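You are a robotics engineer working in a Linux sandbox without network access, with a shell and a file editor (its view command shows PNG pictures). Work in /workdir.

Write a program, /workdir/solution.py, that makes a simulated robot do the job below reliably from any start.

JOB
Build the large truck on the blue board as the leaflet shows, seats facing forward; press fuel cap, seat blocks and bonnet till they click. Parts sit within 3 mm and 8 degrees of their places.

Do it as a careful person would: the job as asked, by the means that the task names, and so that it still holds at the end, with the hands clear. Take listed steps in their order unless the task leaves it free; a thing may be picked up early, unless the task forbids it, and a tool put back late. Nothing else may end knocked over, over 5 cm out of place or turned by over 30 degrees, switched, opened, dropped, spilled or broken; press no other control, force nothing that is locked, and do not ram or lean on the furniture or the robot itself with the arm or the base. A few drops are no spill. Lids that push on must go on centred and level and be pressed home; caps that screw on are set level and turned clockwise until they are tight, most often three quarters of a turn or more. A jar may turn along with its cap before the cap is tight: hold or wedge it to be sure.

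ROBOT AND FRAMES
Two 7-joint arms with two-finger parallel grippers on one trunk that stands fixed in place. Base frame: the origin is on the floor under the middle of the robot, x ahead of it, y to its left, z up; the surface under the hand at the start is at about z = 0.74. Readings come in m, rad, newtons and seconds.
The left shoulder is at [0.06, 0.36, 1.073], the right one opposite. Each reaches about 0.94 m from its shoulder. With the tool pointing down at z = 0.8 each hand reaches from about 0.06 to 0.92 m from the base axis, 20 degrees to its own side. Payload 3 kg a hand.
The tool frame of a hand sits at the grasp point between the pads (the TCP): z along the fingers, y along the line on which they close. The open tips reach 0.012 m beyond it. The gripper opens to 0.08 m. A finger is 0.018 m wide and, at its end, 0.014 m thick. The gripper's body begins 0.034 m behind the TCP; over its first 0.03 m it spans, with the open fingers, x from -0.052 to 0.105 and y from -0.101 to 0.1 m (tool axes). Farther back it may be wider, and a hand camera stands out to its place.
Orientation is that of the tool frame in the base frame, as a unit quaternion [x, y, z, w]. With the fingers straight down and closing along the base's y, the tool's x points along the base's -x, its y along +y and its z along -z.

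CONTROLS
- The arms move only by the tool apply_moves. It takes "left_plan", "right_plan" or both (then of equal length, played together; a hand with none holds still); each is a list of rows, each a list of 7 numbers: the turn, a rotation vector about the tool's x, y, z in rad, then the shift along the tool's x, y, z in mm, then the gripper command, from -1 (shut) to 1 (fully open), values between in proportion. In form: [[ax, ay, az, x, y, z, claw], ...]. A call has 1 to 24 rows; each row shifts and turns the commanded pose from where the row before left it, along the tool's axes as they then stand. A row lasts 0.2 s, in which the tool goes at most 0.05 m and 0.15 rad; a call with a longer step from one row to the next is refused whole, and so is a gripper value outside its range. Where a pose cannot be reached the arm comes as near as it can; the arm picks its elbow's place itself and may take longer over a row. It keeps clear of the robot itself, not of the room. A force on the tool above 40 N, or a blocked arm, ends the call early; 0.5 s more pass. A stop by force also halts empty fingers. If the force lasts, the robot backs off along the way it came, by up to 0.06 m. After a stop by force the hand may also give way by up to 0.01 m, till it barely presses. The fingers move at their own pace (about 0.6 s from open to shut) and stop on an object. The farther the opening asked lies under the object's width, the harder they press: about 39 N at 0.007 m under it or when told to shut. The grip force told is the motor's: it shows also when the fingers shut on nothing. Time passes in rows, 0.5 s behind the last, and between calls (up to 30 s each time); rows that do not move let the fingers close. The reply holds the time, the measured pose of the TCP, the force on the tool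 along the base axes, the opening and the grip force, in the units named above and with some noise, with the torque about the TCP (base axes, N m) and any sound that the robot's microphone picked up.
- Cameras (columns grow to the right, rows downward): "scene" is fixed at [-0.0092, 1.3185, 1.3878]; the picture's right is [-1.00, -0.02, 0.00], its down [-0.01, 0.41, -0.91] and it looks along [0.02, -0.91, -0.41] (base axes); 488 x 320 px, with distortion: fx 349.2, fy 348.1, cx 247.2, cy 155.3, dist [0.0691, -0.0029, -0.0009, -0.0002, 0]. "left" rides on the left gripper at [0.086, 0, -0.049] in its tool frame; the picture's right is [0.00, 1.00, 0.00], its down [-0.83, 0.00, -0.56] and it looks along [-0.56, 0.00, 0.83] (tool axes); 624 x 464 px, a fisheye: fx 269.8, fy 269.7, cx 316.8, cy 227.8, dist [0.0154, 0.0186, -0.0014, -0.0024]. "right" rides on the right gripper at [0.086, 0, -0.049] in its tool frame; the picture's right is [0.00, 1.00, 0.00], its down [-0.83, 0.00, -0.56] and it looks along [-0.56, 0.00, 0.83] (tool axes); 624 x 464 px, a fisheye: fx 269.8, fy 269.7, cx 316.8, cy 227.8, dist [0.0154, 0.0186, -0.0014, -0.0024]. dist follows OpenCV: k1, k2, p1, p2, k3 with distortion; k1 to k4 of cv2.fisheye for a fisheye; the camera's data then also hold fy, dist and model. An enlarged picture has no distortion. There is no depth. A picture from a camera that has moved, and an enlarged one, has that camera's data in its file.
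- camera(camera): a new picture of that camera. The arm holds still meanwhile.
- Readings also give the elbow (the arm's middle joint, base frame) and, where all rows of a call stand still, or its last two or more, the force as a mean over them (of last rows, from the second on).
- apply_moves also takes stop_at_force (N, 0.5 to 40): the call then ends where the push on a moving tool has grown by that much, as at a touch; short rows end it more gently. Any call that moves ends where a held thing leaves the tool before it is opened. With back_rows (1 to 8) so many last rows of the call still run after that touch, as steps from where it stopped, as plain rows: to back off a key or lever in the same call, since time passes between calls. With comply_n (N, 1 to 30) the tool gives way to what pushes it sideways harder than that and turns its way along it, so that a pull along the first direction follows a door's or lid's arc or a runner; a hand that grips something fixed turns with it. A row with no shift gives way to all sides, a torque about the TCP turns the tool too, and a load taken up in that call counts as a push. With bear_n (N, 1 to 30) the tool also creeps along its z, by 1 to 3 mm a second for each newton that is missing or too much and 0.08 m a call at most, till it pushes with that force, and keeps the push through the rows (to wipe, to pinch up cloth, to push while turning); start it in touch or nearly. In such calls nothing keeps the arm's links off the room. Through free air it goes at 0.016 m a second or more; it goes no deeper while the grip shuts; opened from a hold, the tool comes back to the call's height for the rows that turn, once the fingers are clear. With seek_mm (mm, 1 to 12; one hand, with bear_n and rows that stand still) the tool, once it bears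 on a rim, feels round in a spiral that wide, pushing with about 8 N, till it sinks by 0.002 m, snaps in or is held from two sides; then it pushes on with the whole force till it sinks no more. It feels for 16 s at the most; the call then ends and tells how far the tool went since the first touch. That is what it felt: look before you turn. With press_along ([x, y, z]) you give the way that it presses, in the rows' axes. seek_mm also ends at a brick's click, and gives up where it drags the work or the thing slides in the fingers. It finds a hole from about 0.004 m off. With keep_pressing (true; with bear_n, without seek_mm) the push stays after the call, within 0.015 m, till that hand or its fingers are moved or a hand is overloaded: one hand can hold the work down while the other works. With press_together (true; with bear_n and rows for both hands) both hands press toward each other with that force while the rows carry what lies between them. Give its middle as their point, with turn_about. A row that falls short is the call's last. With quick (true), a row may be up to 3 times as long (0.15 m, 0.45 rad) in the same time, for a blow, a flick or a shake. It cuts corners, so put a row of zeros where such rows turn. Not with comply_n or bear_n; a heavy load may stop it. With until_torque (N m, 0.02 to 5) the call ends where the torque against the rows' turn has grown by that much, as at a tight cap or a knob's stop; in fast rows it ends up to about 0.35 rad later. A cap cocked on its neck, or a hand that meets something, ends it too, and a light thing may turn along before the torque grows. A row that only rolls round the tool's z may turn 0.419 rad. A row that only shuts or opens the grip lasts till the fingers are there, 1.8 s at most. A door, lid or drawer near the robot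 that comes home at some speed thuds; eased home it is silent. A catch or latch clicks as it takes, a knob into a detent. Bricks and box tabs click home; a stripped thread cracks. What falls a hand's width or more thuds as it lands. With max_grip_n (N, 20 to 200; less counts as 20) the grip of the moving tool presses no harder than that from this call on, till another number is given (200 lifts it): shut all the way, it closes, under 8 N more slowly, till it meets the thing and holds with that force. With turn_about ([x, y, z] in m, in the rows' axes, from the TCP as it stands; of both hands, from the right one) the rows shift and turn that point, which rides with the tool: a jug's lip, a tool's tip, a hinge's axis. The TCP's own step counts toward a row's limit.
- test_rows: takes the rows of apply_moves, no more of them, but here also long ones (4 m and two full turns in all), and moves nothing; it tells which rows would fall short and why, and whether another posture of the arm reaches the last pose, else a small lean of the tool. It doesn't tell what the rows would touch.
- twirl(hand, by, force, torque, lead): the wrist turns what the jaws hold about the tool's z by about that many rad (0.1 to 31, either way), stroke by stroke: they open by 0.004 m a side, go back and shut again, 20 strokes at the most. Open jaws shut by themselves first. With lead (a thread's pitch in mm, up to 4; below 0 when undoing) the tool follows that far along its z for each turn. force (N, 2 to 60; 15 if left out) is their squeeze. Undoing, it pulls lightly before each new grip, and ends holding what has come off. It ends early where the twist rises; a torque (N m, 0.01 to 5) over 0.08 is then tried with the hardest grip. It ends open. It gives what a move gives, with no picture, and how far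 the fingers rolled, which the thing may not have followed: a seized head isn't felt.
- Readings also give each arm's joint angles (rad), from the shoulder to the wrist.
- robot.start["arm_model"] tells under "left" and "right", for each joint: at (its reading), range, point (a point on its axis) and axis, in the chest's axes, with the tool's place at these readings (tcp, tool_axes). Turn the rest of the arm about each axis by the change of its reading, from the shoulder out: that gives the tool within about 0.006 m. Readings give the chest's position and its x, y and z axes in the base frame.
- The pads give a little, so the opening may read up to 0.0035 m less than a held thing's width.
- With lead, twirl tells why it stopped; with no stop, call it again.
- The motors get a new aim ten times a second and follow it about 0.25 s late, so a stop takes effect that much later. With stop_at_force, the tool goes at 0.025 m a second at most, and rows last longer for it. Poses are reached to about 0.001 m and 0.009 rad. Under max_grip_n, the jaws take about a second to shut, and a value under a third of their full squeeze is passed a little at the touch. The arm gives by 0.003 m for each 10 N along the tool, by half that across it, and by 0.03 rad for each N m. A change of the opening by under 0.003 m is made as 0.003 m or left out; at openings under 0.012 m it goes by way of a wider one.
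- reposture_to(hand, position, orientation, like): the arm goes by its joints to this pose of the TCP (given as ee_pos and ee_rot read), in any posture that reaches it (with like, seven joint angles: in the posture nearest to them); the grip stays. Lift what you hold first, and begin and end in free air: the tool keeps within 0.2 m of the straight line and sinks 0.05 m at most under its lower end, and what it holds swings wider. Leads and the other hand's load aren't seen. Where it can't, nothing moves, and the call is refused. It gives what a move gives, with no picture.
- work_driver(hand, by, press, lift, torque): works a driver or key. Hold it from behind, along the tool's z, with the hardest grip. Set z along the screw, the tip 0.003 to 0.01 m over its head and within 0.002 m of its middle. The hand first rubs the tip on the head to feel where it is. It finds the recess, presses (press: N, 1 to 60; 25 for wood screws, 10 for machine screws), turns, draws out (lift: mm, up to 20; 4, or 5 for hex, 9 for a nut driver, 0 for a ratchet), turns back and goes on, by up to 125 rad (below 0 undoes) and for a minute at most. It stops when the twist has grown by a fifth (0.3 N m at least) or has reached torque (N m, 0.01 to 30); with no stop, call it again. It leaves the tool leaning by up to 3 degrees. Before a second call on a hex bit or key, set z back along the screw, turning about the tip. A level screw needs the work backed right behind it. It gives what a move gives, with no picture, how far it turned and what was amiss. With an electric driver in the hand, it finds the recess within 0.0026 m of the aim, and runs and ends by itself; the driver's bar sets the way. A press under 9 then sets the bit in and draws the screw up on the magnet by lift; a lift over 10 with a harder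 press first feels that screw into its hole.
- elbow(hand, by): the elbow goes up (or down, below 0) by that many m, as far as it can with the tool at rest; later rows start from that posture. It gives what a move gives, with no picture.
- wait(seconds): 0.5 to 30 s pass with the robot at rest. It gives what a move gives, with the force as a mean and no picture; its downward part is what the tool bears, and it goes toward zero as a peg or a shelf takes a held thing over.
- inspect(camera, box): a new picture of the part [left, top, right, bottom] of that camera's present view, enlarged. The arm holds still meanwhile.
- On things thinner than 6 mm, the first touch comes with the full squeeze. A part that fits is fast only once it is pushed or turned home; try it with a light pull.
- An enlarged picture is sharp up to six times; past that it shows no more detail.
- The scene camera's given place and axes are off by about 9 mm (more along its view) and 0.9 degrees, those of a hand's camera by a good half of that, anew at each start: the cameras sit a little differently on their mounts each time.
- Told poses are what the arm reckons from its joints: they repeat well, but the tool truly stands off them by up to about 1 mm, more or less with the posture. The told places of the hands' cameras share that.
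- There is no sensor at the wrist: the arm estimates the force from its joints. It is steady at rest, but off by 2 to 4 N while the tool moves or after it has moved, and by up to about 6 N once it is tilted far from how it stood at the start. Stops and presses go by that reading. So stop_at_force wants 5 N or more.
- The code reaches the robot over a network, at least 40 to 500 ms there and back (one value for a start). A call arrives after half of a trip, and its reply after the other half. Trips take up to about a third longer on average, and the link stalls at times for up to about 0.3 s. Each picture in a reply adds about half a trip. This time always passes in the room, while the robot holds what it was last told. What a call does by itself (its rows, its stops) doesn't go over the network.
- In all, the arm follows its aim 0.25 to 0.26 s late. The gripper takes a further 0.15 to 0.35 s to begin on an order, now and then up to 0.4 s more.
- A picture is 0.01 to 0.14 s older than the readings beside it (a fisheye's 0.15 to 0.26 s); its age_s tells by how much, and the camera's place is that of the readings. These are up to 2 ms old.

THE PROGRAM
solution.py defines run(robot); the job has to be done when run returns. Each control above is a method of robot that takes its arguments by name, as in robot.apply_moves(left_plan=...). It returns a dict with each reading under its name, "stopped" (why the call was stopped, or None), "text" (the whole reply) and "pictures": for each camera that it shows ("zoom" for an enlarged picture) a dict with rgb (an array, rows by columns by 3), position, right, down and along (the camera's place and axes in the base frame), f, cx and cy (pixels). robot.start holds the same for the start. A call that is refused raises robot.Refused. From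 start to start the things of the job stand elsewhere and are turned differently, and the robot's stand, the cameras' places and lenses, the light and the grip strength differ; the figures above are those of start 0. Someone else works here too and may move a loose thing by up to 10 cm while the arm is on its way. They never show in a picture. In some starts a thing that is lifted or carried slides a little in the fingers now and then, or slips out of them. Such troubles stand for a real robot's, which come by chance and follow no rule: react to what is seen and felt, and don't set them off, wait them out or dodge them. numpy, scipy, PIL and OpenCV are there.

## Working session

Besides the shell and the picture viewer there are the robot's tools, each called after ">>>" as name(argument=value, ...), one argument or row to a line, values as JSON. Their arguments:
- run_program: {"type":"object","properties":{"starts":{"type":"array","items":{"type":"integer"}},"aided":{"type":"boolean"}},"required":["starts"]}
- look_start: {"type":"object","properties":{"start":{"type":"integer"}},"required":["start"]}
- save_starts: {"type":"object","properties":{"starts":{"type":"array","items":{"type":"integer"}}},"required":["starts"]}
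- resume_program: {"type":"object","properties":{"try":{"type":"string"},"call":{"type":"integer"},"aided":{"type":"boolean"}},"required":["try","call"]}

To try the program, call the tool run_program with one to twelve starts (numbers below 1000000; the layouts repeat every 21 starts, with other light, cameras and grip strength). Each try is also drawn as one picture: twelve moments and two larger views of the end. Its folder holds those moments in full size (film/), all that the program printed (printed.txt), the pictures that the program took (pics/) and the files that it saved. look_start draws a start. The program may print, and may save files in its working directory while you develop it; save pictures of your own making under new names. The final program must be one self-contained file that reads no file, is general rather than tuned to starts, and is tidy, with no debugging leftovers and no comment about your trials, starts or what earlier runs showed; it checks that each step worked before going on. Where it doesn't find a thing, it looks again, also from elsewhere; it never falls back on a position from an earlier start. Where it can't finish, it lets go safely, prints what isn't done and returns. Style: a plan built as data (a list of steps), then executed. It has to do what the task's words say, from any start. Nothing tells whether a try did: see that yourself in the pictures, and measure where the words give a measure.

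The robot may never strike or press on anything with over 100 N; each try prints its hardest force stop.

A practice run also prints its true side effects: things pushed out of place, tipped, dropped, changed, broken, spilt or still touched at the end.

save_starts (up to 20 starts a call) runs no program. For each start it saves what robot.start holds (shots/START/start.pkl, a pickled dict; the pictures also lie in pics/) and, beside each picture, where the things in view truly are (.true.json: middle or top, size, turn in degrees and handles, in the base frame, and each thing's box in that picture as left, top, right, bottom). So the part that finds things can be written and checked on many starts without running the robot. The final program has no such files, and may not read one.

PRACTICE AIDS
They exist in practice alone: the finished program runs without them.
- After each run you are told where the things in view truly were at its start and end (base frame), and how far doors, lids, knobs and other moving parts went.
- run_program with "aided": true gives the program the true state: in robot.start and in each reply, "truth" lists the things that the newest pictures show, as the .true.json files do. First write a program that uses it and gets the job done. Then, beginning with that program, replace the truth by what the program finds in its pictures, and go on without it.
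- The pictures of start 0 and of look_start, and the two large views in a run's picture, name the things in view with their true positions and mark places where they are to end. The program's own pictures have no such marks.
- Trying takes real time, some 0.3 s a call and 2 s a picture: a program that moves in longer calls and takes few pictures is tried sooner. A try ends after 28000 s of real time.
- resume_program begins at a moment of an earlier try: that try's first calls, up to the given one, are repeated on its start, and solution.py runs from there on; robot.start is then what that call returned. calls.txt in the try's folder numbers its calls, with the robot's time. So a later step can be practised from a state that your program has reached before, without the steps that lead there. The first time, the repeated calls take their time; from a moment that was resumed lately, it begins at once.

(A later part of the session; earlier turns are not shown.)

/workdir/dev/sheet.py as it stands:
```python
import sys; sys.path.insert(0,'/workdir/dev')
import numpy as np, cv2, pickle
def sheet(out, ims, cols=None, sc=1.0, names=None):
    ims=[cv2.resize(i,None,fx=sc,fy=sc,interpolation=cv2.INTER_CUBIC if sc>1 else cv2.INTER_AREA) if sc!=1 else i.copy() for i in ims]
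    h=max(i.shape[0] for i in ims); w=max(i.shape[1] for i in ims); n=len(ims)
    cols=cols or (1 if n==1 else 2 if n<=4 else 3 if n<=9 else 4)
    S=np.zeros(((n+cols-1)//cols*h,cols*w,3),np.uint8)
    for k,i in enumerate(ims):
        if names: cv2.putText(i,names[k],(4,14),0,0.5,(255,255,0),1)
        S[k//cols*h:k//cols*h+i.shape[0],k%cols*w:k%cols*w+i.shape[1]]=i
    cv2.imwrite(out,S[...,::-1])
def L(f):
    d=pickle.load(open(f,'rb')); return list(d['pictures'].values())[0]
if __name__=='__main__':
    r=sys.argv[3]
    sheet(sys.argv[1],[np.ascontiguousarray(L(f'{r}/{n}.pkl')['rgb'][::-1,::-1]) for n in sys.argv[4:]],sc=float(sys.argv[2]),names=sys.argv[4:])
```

```bash
cd /workdir; cat src/d_arms.py; cat dev/rp.py; cat dev/t_mc.py; head -5 runs/036_start889/calls.txt | cut -c1-300
```

```text
# ---------------------------------------------------------------- the arms

FULL_OPENING = 80 * MM
TIP = 12 * MM
GIVE = 0.25 * MM
GRIP_FORCE, THIN = 20, 5 * MM
ROW_SHIFT, ROW_TURN, MOST_ROWS = 45 * MM, 0.14, 24
DOWN = np.diag([-1.0, 1.0, -1.0])
FINGER = Shape([layers((9, (0, 14.5), 12), (10.5, (0, 26), -21), (10.5, (0, 26), -34))], spacing=2.0)
PALM = Shape([layers((20, 103, -34), (30, 105, -70), (32, 105, -145)), box((-53, -20), 17, (-43, -80)),
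              box((73, 112), 14, (-47, -82)), layers(((73, 95), 12, -70), ((20, 40), 12, -85), ((20, 60), 12, -105)),
              lathe((48, -105), (60, -150), (60, -260), sides=12)], spacing=6.0)
FINGER_POINTS = np.vstack([FINGER.corners, FINGER.points, FINGER.skin[FINGER.skin_normals[:, 2] > 0.9]])[::2]
PALM_POINTS = np.vstack([PALM.corners, PALM.points[::2], PALM.skin[PALM.skin_normals[:, 2] > 0.5]])
PALM_FRONT = Shape(PALM.solids[:1], spacing=50.0)
LINK_RADIUS = 0.07
POSTURE = np.array([-0.5, 0.1, 0.55, 2.2, 0.0, 0.9, 0.0])


def finger_poses(opening):
    return [frame(np.multiply.outer(opening, (0, side / 2, 0)), np.diag([side, side, 1.0])) for side in SIDES]


def finger_points(opening):
    return np.concatenate([moved(finger, FINGER_POINTS) for finger in finger_poses(opening)], -2)


def hand_bodies(pose, opening):
    """The hand as (shape, pose) pairs."""
    return [(PALM, pose), *((FINGER, pose @ finger) for finger in finger_poses(opening))]


def backed(pose, distance):
    """The tool's pose, drawn back along its fingers."""
    return shifted(pose, -distance * pose[..., :3, 2])


def pointing(yaw, pitch=0.0):
    """The tool's rotation with the fingers down, pitched toward its camera and then yawed, in degrees."""
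    return at(yaw=yaw)[:3, :3] @ DOWN @ at(pitch=pitch)[:3, :3]


def lean_and_yaw(rotation):
    """Splits a rotation of the tool into a yaw, with the fingers down, and a lean that follows it."""
    fingers = rotation[..., 2]
    lean = unit(np.cross(fingers, UP)) * np.arccos(np.clip(-fingers[..., 2:], -1, 1))
    level = turn_matrix(-lean) @ rotation
    return lean, np.arctan2(-level[..., 1, 0], -level[..., 0, 0])


def camera_pose(picture):
    left, _, right = np.linalg.svd(np.stack([picture["right"], picture["down"], picture["along"]], 1))
    return frame(picture["position"], left @ right)


class Arm:
    """One arm with its hand and camera. Both arms share the latest readings and a list of sounds heard."""

    def __init__(self, robot, hand, readings, sounds):
        self.robot, self.hand, self.readings, self.sounds = robot, hand, readings, sounds
        self.side = 1 if hand == "left" else -1
        model = robot.start["arm_model"][hand]
        chest = frame(robot.start["chest position"], np.transpose(robot.start["chest axes"]))
        self.zero, self.limits = np.array(model["at"]), np.array(model["range"])
        self.axes = unit(np.array(model["axis"]) @ chest[:3, :3].T)
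        self.pivots = moved(chest, np.array(model["point"]))
        self.zero_pose = chest @ frame(model["tcp"], Rotation.from_matrix(np.transpose(model["tool_axes"])).as_matrix())
        self.lens = robot.start["pictures"][hand]
        self.mount = inverse(self.told) @ camera_pose(self.lens)
        self.mount_error = self.error = np.eye(4)
        self.white = np.zeros(3, np.float32)
        self.aim_opening = FULL_OPENING
        self.other = self.load = self.hold = self.width = None
        self.misses = []

    def reading(self, name):
        return np.array(self.readings[f"{self.hand}_{name}"], float)

    @property
    def told(self):
        return frame(self.reading("ee_pos"), Rotation.from_quat(self.reading("ee_rot")).as_matrix())

    @property
    def pose(self):
        """The tool's pose, corrected by what its camera last saw of the fixed things."""
        return self.error @ self.told

    @property
    def opening(self):
        return float(self.reading("opening"))

    @property
    def load_pose(self):
        return self.pose @ self.hold

    def bodies(self):
        return hand_bodies(self.pose, self.opening)

    def blockers(self):
        """What may hide things from this hand's camera."""
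        return [(PALM_FRONT, self.pose), *self.bodies()[1:], *self.other.bodies()]

    # kinematics

    def chain(self, joints):
        """For rows of joint angles: the tool's poses and the joints' axes and pivots."""
        pose, axes, pivots = frame(np.zeros((len(joints), 3))), [], []
        for axis, pivot, angles in zip(self.axes, self.pivots, (joints - self.zero).T):
            axes.append(pose[:, :3, :3] @ axis)
            pivots.append(pose[:, :3, :3] @ pivot + pose[:, :3, 3])
            turn = turn_matrix(angles[:, None] * axis)
            pose = pose @ frame(pivot - turn @ pivot, turn)
        return pose @ self.zero_pose, np.stack(axes, 1), np.stack(pivots, 1)

    def heading(self, poses):
        """The direction from the shoulder to the wrist."""
        reach = backed(poses, 0.21)[..., :3, 3] - self.pivots[0]
        return np.arctan2(reach[..., 1], reach[..., 0])

    def unwound(self, poses):
        """The lean and yaw of poses, the yaw counted within the wrist's range."""
        lean, yaw = lean_and_yaw(poses[..., :3, :3])
        return lean, nearest_angle(yaw, self.heading(poses) - self.side * np.pi / 4)

    def solve(self, poses):
        """Joint angles with the elbow up and a little out, and how awkward they are: infinite if out of reach."""
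        heading, sense = self.heading(poses), np.sign(self.axes[0, 2])
        joints = np.tile(POSTURE, (len(poses), 1))
        joints[:, 0] += sense * heading
        joints[:, 6] += sense * (heading - self.unwound(poses)[1])
        low, high = self.limits[:, 0] + 0.06, self.limits[:, 1] - 0.06
        for _ in range(20):
            reached, axes, pivots = self.chain(joints)
            miss = difference(poses, reached) * [1, 1, 1, 0.3, 0.3, 0.3]
            slopes = np.concatenate([np.cross(axes, reached[:, None, :3, 3] - pivots), 0.3 * axes], -1)
            wish = 0.3 * (np.clip(joints, low + 0.3, high - 0.3) - joints + (POSTURE - joints) * np.eye(7)[2])
            gram = np.swapaxes(slopes, 1, 2) @ slopes
            wanted = miss - (wish[:, None] @ slopes)[:, 0]
            step = wish + (slopes @ np.linalg.solve(gram + 3e-4 * np.eye(6), wanted[..., None]))[..., 0]
            joints = np.clip(joints + step / np.maximum(1, norm(step) / 0.6)[:, None], low, high)
        cramped = np.maximum(0, 1 - np.minimum(joints - low, high - joints) / 0.45)
        stretched = np.maximum(0, 1 - np.sqrt(np.abs(np.linalg.eigvalsh(gram)[:, 0])) / 0.09)
        awkward = 2 * (cramped ** 2).sum(1) + 4 * stretched ** 2 + 0.1 * joints[:, 4] ** 2
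        for missed in self.misses:
            awkward += 6 * (norm(difference(poses, missed) * [1, 1, 1, 0.15, 0.15, 0.15]) < 0.08)
        return joints, np.where(norm(miss) < 2 * MM, awkward, np.inf)

    def is_wound_up(self, stuck):
        """Whether the arm has drifted so that a joint is needlessly near its end, or at all if it is stuck."""
        joints = np.array([self.reading("joint angles"), self.solve(self.pose[None])[0][0]])
        spare, usual = np.abs(joints[..., None] - self.limits).min(-1)
        return ((spare < 0.22) & (usual > spare + 0.25)).any() or (stuck and np.ptp(joints, axis=0).max() > 0.9)

    def links(self, joints=None):
        """Points along the middle of the arm, from the elbow to the wrist's end."""
        joints = self.reading("joint angles")[None] if joints is None else joints
        poses, _, pivots = self.chain(joints)
        forearm = [pivots[:, 3] + share * (pivots[:, 4] - pivots[:, 3]) for share in np.linspace(0, 1, 7)]
        return np.stack([*forearm, backed(poses, 0.21)[:, :3, 3]], 1)

    # motion

    def line(self, start, goal, shift=ROW_SHIFT):
        """Poses, one row apart, from just after the start to the goal."""
        (lean, goal_lean), (yaw, goal_yaw) = self.unwound(np.array([start, goal]))
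        way = goal[:3, 3] - start[:3, 3]
        if norm(difference(self.pose, start)[3:]) < 0.05:
            twist = self.reading("joint angles")[[4, 6]].sum()
            yaw = nearest_angle(yaw, self.heading(start) - np.sign(self.axes[0, 2]) * twist)
        if norm(difference(goal, start)[3:]) < 0.3:
            goal_yaw = nearest_angle(goal_yaw, yaw)
        turn = norm(goal_lean - lean) + abs(goal_yaw - yaw)
        count = int(max(1, np.ceil(norm(way) / shift), np.ceil(turn / ROW_TURN)))
        share = np.arange(1, count + 1)[:, None] / count
        rotations = turn_matrix(lean + share * (goal_lean - lean)) @ turn_matrix((yaw + share * (goal_yaw - yaw)) * UP)
        return list(frame(start[:3, 3] + share * way, rotations @ DOWN))

    def rows(self, poses):
        steps = inverse(np.array([self.pose, *poses[:-1]])) @ np.array(poses)
        claws = np.full(len(steps), 2 * self.aim_opening / FULL_OPENING - 1)
        return np.c_[turn_vector(steps[:, :3, :3]), steps[:, :3, 3] / MM, claws].tolist()

    def call(self, control, **arguments):
        try:
            reply = getattr(self.robot, control)(**arguments)
        except self.robot.Refused as refusal:
            raise Trouble(f"the robot refused: {refusal}") from refusal
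        self.readings.update(reply)
        self.sounds += [reply["heard"]] if reply.get("heard") else []
        if reply.get("stopped") or "heard" in reply or any("reach" in k for k in reply) or "seek_mm" in arguments: log("  reply", self.hand, self.reading("force"), [l[:130] for l in reply["text"].splitlines() if not l.startswith(("left_", "right_", "chest", "head", "t:")) and "joints allow" not in l])  #dev
        return reply

    def follow(self, poses, **options):
        """Moves the tool through poses for as long as it keeps to them; returns why it was stopped, if it was."""
        rows = self.rows(poses)
        for first in range(0, len(rows), MOST_ROWS):
            if first and not self.is_at(poses[first - 1], 12 * MM):
                break
            reply = self.call("apply_moves", **{f"{self.hand}_plan": rows[first:first + MOST_ROWS]}, **options)
            if reply["stopped"]:
                return reply["stopped"]
        return None

    def is_at(self, goal, distance):
        miss = difference(goal, self.pose)
        return norm(miss[:3]) < distance and norm(miss[3:]) < 10 * distance

    def glide(self, goal, settle=1):
        """A short, gentle move through free air."""
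        return self.follow(self.line(self.pose, goal, 12 * MM) + [goal] * settle)

    def feel(self, goal, force=8.0, step=4 * MM, via=None):
        """A slow move that ends at a touch."""
        stops = [self.pose, goal] if via is None else [self.pose, via, goal]
        poses = [pose for start, end in zip(stops, stops[1:]) for pose in self.line(start, end, step)]
        return self.follow(poses, stop_at_force=force)

    def seek(self, force):
        """Feels round for a hole under the tool and pushes down into it."""
        return self.follow([self.pose] * 2, bear_n=force, seek_mm=2, press_along=(-self.pose[2, :3]).tolist())

    def ease_off(self):
        """Backs away from a push until the tool bears next to nothing."""
        for _ in range(3):
            push = self.reading("force")
            if norm(push) < 6:
                return
            self.follow([shifted(self.pose, GIVE * push)] * 2)

    def open_to(self, opening):
        self.aim_opening = float(np.clip(opening, 0, FULL_OPENING))
        self.follow([self.pose])

    def shut_on(self, width):
        """Grips gently. A limit on the force acts too late on thin things, so for them the opening does it."""
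        self.aim_opening = width - 2.5 * MM if width < THIN else 0.0
        self.follow([self.pose] * 2, max_grip_n=GRIP_FORCE)

    def grips(self, width):
        """Whether the fingers are held apart by something about this wide."""
        return self.opening > max(width / 2, width - 4.5 * MM)

    def has_clicked(self):
        return any("snap" in sound or "click" in sound for sound in self.sounds)

    # sight

    def fisheye(self, points, camera):
        """Where points show in the camera's own picture."""
        local = moved(inverse(camera), points)
        angle = np.arctan2(norm(local[..., :2]), local[..., 2])
        bent = angle * np.polyval([*self.lens["dist"][::-1], 1], angle ** 2)
        return [self.lens["cx"], self.lens["cy"]] + self.lens["f"] * bent[..., None] * unit(local[..., :2])

    def camera_at(self, eye, rotation):
        """The tool's pose that puts the camera at a point."""
        return frame(eye - rotation @ self.mount[:3, 3], rotation)

    def picture(self, points):
        """An enlarged view of the points."""
        size = np.array(self.lens["rgb"].shape[1::-1])
        pixels = np.clip(self.fisheye(points, self.told @ self.mount @ self.mount_error), 0, size)
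        side = np.clip(np.ptp(pixels, axis=0).max(), size[0] / 6, 0.7 * size[1])
        corner = np.clip((pixels.min(0) + pixels.max(0) - side) / 2, 0, size - side)
        corners = np.r_[corner, corner + side].astype(int).tolist()
        picture = self.call("inspect", camera=self.hand, box=corners)["pictures"]["zoom"]
        view = View(picture, camera_pose(picture) @ self.mount_error, self.white)
        view.blockers = self.blockers()
        return view
from lib import *
def replies(run):
    out=[]; f=open(run+'/replies.pkl','rb')
    while True:
        try: out.append(pickle.load(f))
        except EOFError: break
    return [o for o in out if 'refused' not in o[2]]
def picture(r):
    p=list(r['pictures'].values())[0]; return dict(p,rgb=cv2.imdecode(p['rgb'],1))
NAMED=dict(SHAPES,TRUCK=TRUCK,STANDS=STANDS,BOARD=BOARD,PALM=PALM,FINGER=FINGER,LEAFLET=LEAFLET,PALM_FRONT=PALM_FRONT)
def saved_view(run,name,R=None):
    d=pickle.load(open(f'{run}/view_{name}.pkl','rb')); R=R or replies(run); off=first_call(run)
    p=picture(R[d['call']-off][2]); v=View(p,d['pose'],d['white']); v.rgb=p['rgb']; v.blockers=[(NAMED[n],q) for n,q in d['blockers']]; v.name=name; v.extra=d
    if d.get('state'): draw_edges(v.fixed_edges,v,[(TRUCK,d['state'].get('truck',d['state']['site'])),(STANDS,d['state']['site'])],1)
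    return v
def first_call(run):
    return int(open(run+'/first.txt').read()) if os.path.exists(run+'/first.txt') else 0
def rep(p): return np.r_[p[:3,3]*1e3,Rotation.from_matrix(p[:3,:3]).as_euler('ZYX',degrees=True)]
if __name__=='__main__':
    R=replies(sys.argv[1]); off=first_call(sys.argv[1]); a,b=(int(sys.argv[2]),int(sys.argv[3])) if len(sys.argv)>2 else (off,off+len(R))
    for i in range(max(a-off,0),min(b-off+1,len(R))):
        n,kw,r=R[i]; h=next((k[:-5] for k in kw if k.endswith('_plan')),kw.get('hand',kw.get('camera')))
        s='%d %s %s'%(i+off,n[:7],(h or '-')[0])
        if h and h+'_ee_pos' in r:
            T=frame(r[h+'_ee_pos'],Rotation.from_quat(r[h+'_ee_rot']).as_matrix()); le,ya=lean_and_yaw(T[:3,:3])
            s+=' t%.1f n%d p%s lean%.1f yaw%.1f F%s o%.1f'%(r['t'],len(kw.get(h+'_plan',[])),np.round(T[:3,3]*1e3,1),np.degrees(norm(le)),np.degrees(ya),np.round(r[h+'_force'],0),r[h+'_opening']*1e3)
            if '-j' in sys.argv: s+=' q%s'%np.array(r[h+'_joint angles'])
            s+=' '+' '.join('%s=%s'%(k,np.round(v,1)) for k,v in kw.items() if not k.endswith('_plan') and k!='hand')
            keys=set(r)-{'stopped','text','t','chest position','chest axes','head pan, tilt','pictures'}
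            s+=' '.join(' %s:%s'%(k,r[k]) for k in keys if not k.startswith(('left_','right_')))
            if r['stopped']: s+=' STOP '+str(r['stopped'])[:110]
            if '-t' in sys.argv: s+='\n   '+' | '.join(l for l in r['text'].splitlines() if not l.startswith(('left_','right_','chest','head','t:')))
        elif n=='test_rows': s+=' '+r['text'][:200].replace('\n',' ')
        print(s)
"""t_mc.py seed count: random placements of one seat/dashboard/... near things; what does the planner offer?"""
from rv import *
import warnings; warnings.filterwarnings("ignore","Gimbal")
RUNS=['023_start0','023_start2','024_start3','024_start4','024_start5','024_start6','025_start1','025_start7','025_start8','025_start9']
def deg(T): l,y=lean_and_yaw(T[:3,:3]); return '%d/%d'%(np.degrees(norm(l)),np.degrees(y))
def options(sc,part,step):
    m=best_move(sc,part,step.places)
    if m: return 'move'
    if any_grip(sc,part): return 'grip'
    nb=[o for o in sc.parts if o is not part and o.pose is not None and not o.built and stand_of(sc,o) is None and norm(o.centre-part.centre)<o.shape.radius+0.12]
    if any(any_grip(sc,o) and any_grip(sc,part,o) for o in nb): return 'neighbour'
    t=time.time(); p=best_push(sc,part)
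    if p: return 'push %s %s h%.0f %s %.0fs'%(p[0].hand,deg(p[1]),(p[1][2,3]-TIP-sc.site[2,3])*1e3,(difference(p[2],p[1])[:2]*1e3).round(),time.time()-t)
    return 'NONE'
def built_until(sc,k,part):
    for st in PLAN[:k]:
        p=next(p for p in sc.parts if p.kind==st.kind and not p.built and p is not part); p.pose,p.built=sc.truck@st.place,True
if __name__=='__main__':
  if sys.argv[1]=='real':
    for r in RUNS:
        sc=scene_cp('runs/'+r,'s0'); out=[]
        if sc.leaflet is None: sc.leaflet=sc.site@at(-70,195,-5)
        for st in PLAN[:10]:
            ps=[p for p in sc.parts if p.kind==st.kind and not p.built and p.pose is not None]
            res=[]
            for p in ps:
                res.append(options(sc,p,st))
                if res[-1]=='move': break
            out.append('.' if res[-1]=='move' else '%s:%s'%(st.kind,res)); p.pose,p.built=sc.truck@st.place,True
        print(r,*out,flush=True)
  else:
    rng=np.random.default_rng(int(sys.argv[1])); pool={}; tally={}; ims=[]
    for r in RUNS:
        sc=scene_cp('runs/'+r,'s0')
        for p in sc.parts:
            if p.pose is not None and p.kind in ('seat','dashboard','seat block','fuel cap','engine'): pool.setdefault(p.kind,[]).append(p.pose)
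    for n in range(int(sys.argv[2])):
        sc=scene_cp('runs/'+RUNS[rng.integers(10)],'s0')
        if sc.leaflet is None: sc.leaflet=sc.site@at(-70,195,-5)
        k=[5,9,5,9,0,4,10][n%7]; st=PLAN[k]; part=[p for p in sc.parts if p.kind==st.kind][-1]; built_until(sc,k,part); rel=sc.relief(part)
        while True:
            P=pool[st.kind][rng.integers(len(pool[st.kind]))]; Rm=at(yaw=rng.uniform(0,360))[:3,:3]@P[:3,:3]
            c=moved(sc.site,np.array([rng.uniform(-450,450),rng.uniform(-225,160),0])*MM); T=frame(c-Rm@part.shape.centre,Rm)
            pts=moved(T,np.vstack([part.shape.skin,part.shape.corners])); h=rel.height(pts)
            if h.max()>sc.site[2,3]+11*MM: continue
            T=shifted(T,((h-pts[:,2]).max())*UP); part.pose=T
            tall=cv2.distanceTransform((rel.heights<sc.site[2,3]+0.04).astype(np.uint8),cv2.DIST_L2,3).ravel()[rel.cells(pts)].min()
            if 1<tall<25: break
        res=options(sc,part,st); key=st.kind,res.split()[0]; tally[key]=tally.get(key,0)+1
        if res not in('move','grip'):
            print(n,st.kind,rep(inverse(sc.site)@T).round(),'gap',round(tall),res,flush=True)
            if res=='NONE':
                hh=sc.relief().heights-0.74; i,j=divmod(int(rel.cells(part.centre)),1400)
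                ims.append(np.ascontiguousarray(cv2.applyColorMap((np.clip(hh/0.1,0,1)**0.6*255).astype(np.uint8),cv2.COLORMAP_VIRIDIS)[max(0,i-150):i+150,j-150:j+150][::-1,::-1,::-1]))
    print(sorted(tally.items()))
    if ims: sheet('/tmp/mc%s.png'%sys.argv[1],ims)
1 2.2 s apply_moves
2 4.2 s apply_moves
3 4.3 s camera
4 4.5 s camera
5 8.0 s apply_moves
```

```bash
cd /workdir; export OMP_NUM_THREADS=1; cat > dev/ps.py <<'E'
"""ps.py RUN a b [every] [sc]: contact sheet of a run's own pictures -> /tmp/p.png"""
import sys,glob,os; sys.path.insert(0,'/workdir/dev')
from sheet import sheet
import cv2, numpy as np
r,a,b=sys.argv[1],int(sys.argv[2]),int(sys.argv[3]); ev=int(sys.argv[4]) if len(sys.argv)>4 else 1; sc=float(sys.argv[5]) if len(sys.argv)>5 else 0.36
num=lambda f:int(os.path.basename(f).split('_')[0])
fs=sorted([f for f in glob.glob(f'runs/{r}/pics/*_zoom.png') if a<=num(f)<=b],key=num)[::ev]
sheet('/tmp/p.png',[np.ascontiguousarray(cv2.imread(f)[::-1,::-1,::-1]) for f in fs],cols=int(1800/624/sc),sc=sc,names=[str(num(f)) for f in fs]); print(len(fs))
E
python3 dev/ps.py 036_start889 30 420 3; ls runs/036_start889/pics | sort -n | tail -2; python3 - <<'E'
import re
L=[l.split() for l in open('runs/036_start889/calls.txt')]
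print([(l[0],l[1]) for l in L[::100]])
E
```

```text
25
1870_zoom.json
1870_zoom.png
[('1', '2.2'), ('101', '315.4'), ('201', '637.1'), ('301', '997.4'), ('401', '1321.1'), ('501', '1653.3'), ('601', '2023.6'), ('701', '2389.0'), ('801', '2724.2'), ('901', '3056.7'), ('1001', '3356.6'), ('1101', '3575.3'), ('1201', '3815.2'), ('1301', '4027.8'), ('1401', '4226.6'), ('1501', '4431.9'), ('1601', '4640.2'), ('1701', '4851.6'), ('1801', '5063.7')]
```

View /tmp/p.png

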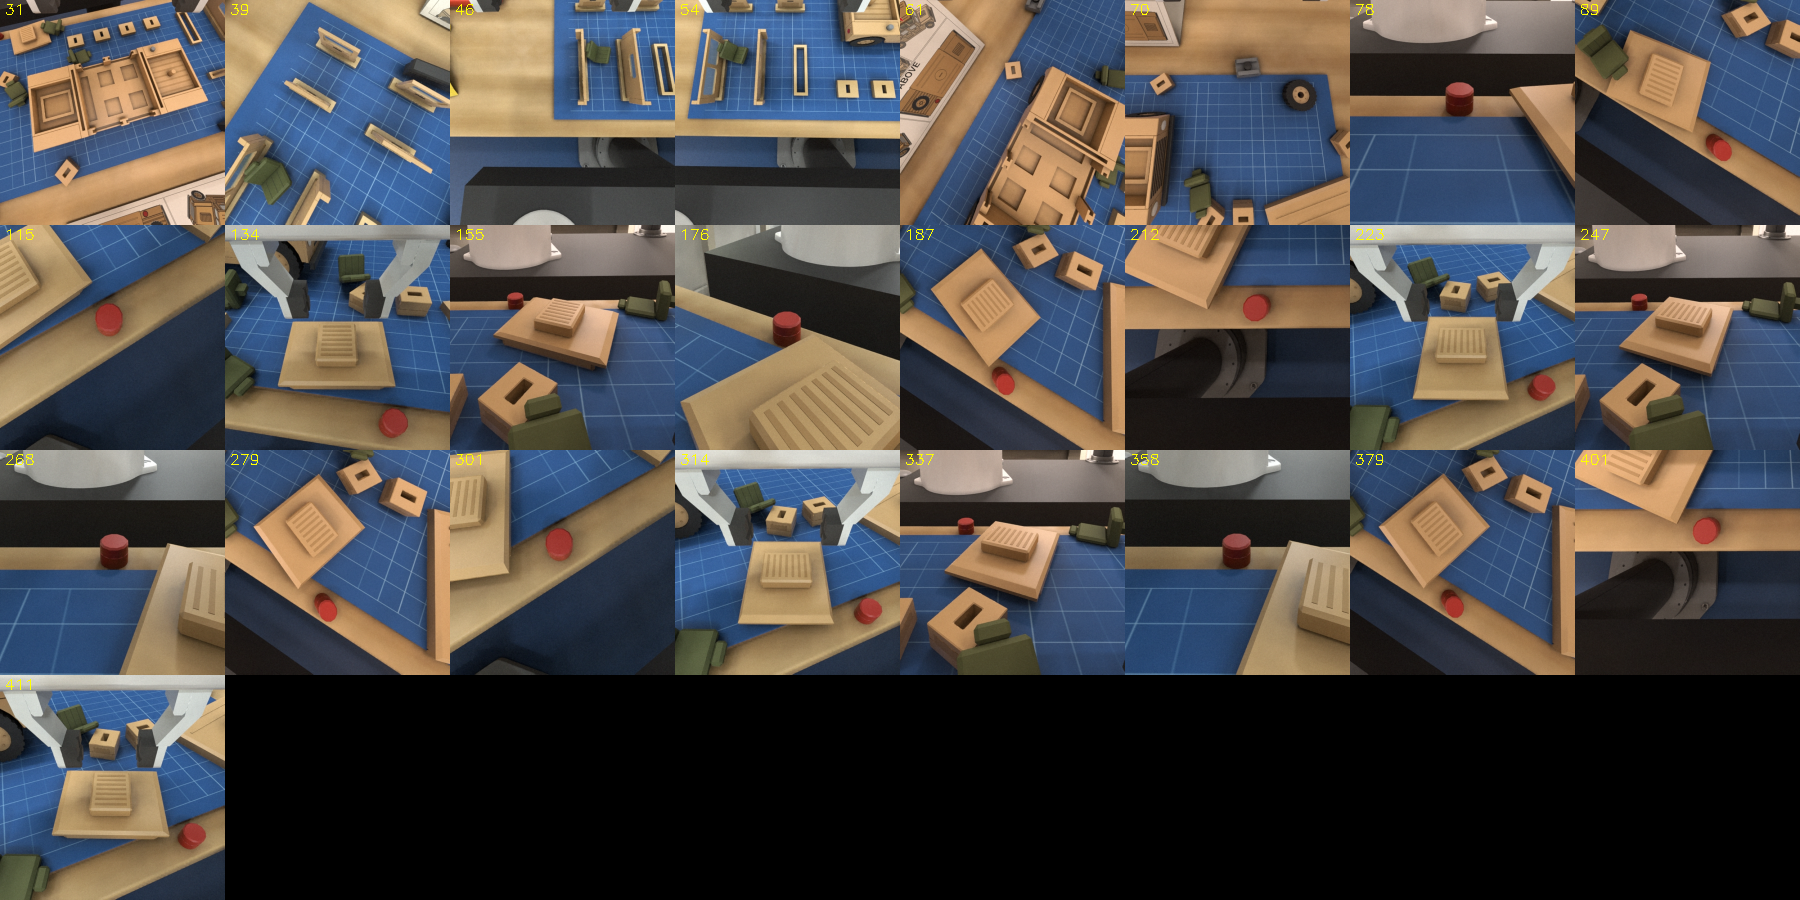

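```bash
cd /workdir; export OMP_NUM_THREADS=1; python3 dev/ps.py 036_start889 700 1200 4
```

```text
24
```

View /tmp/p.png

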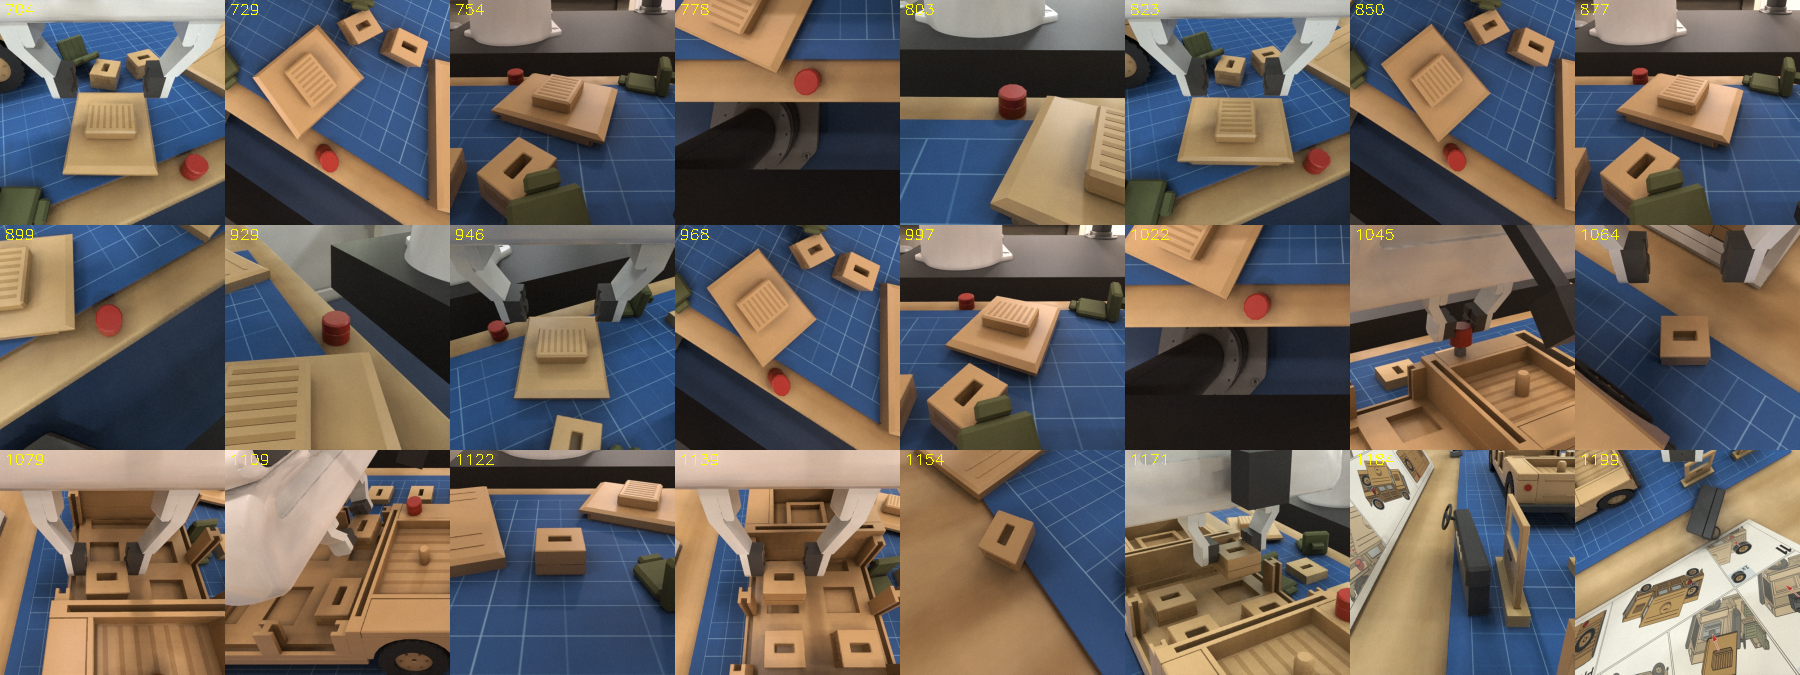

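```bash
cd /workdir; export OMP_NUM_THREADS=1; python3 dev/ps.py 036_start889 1180 1420 2
```

```text
24
```

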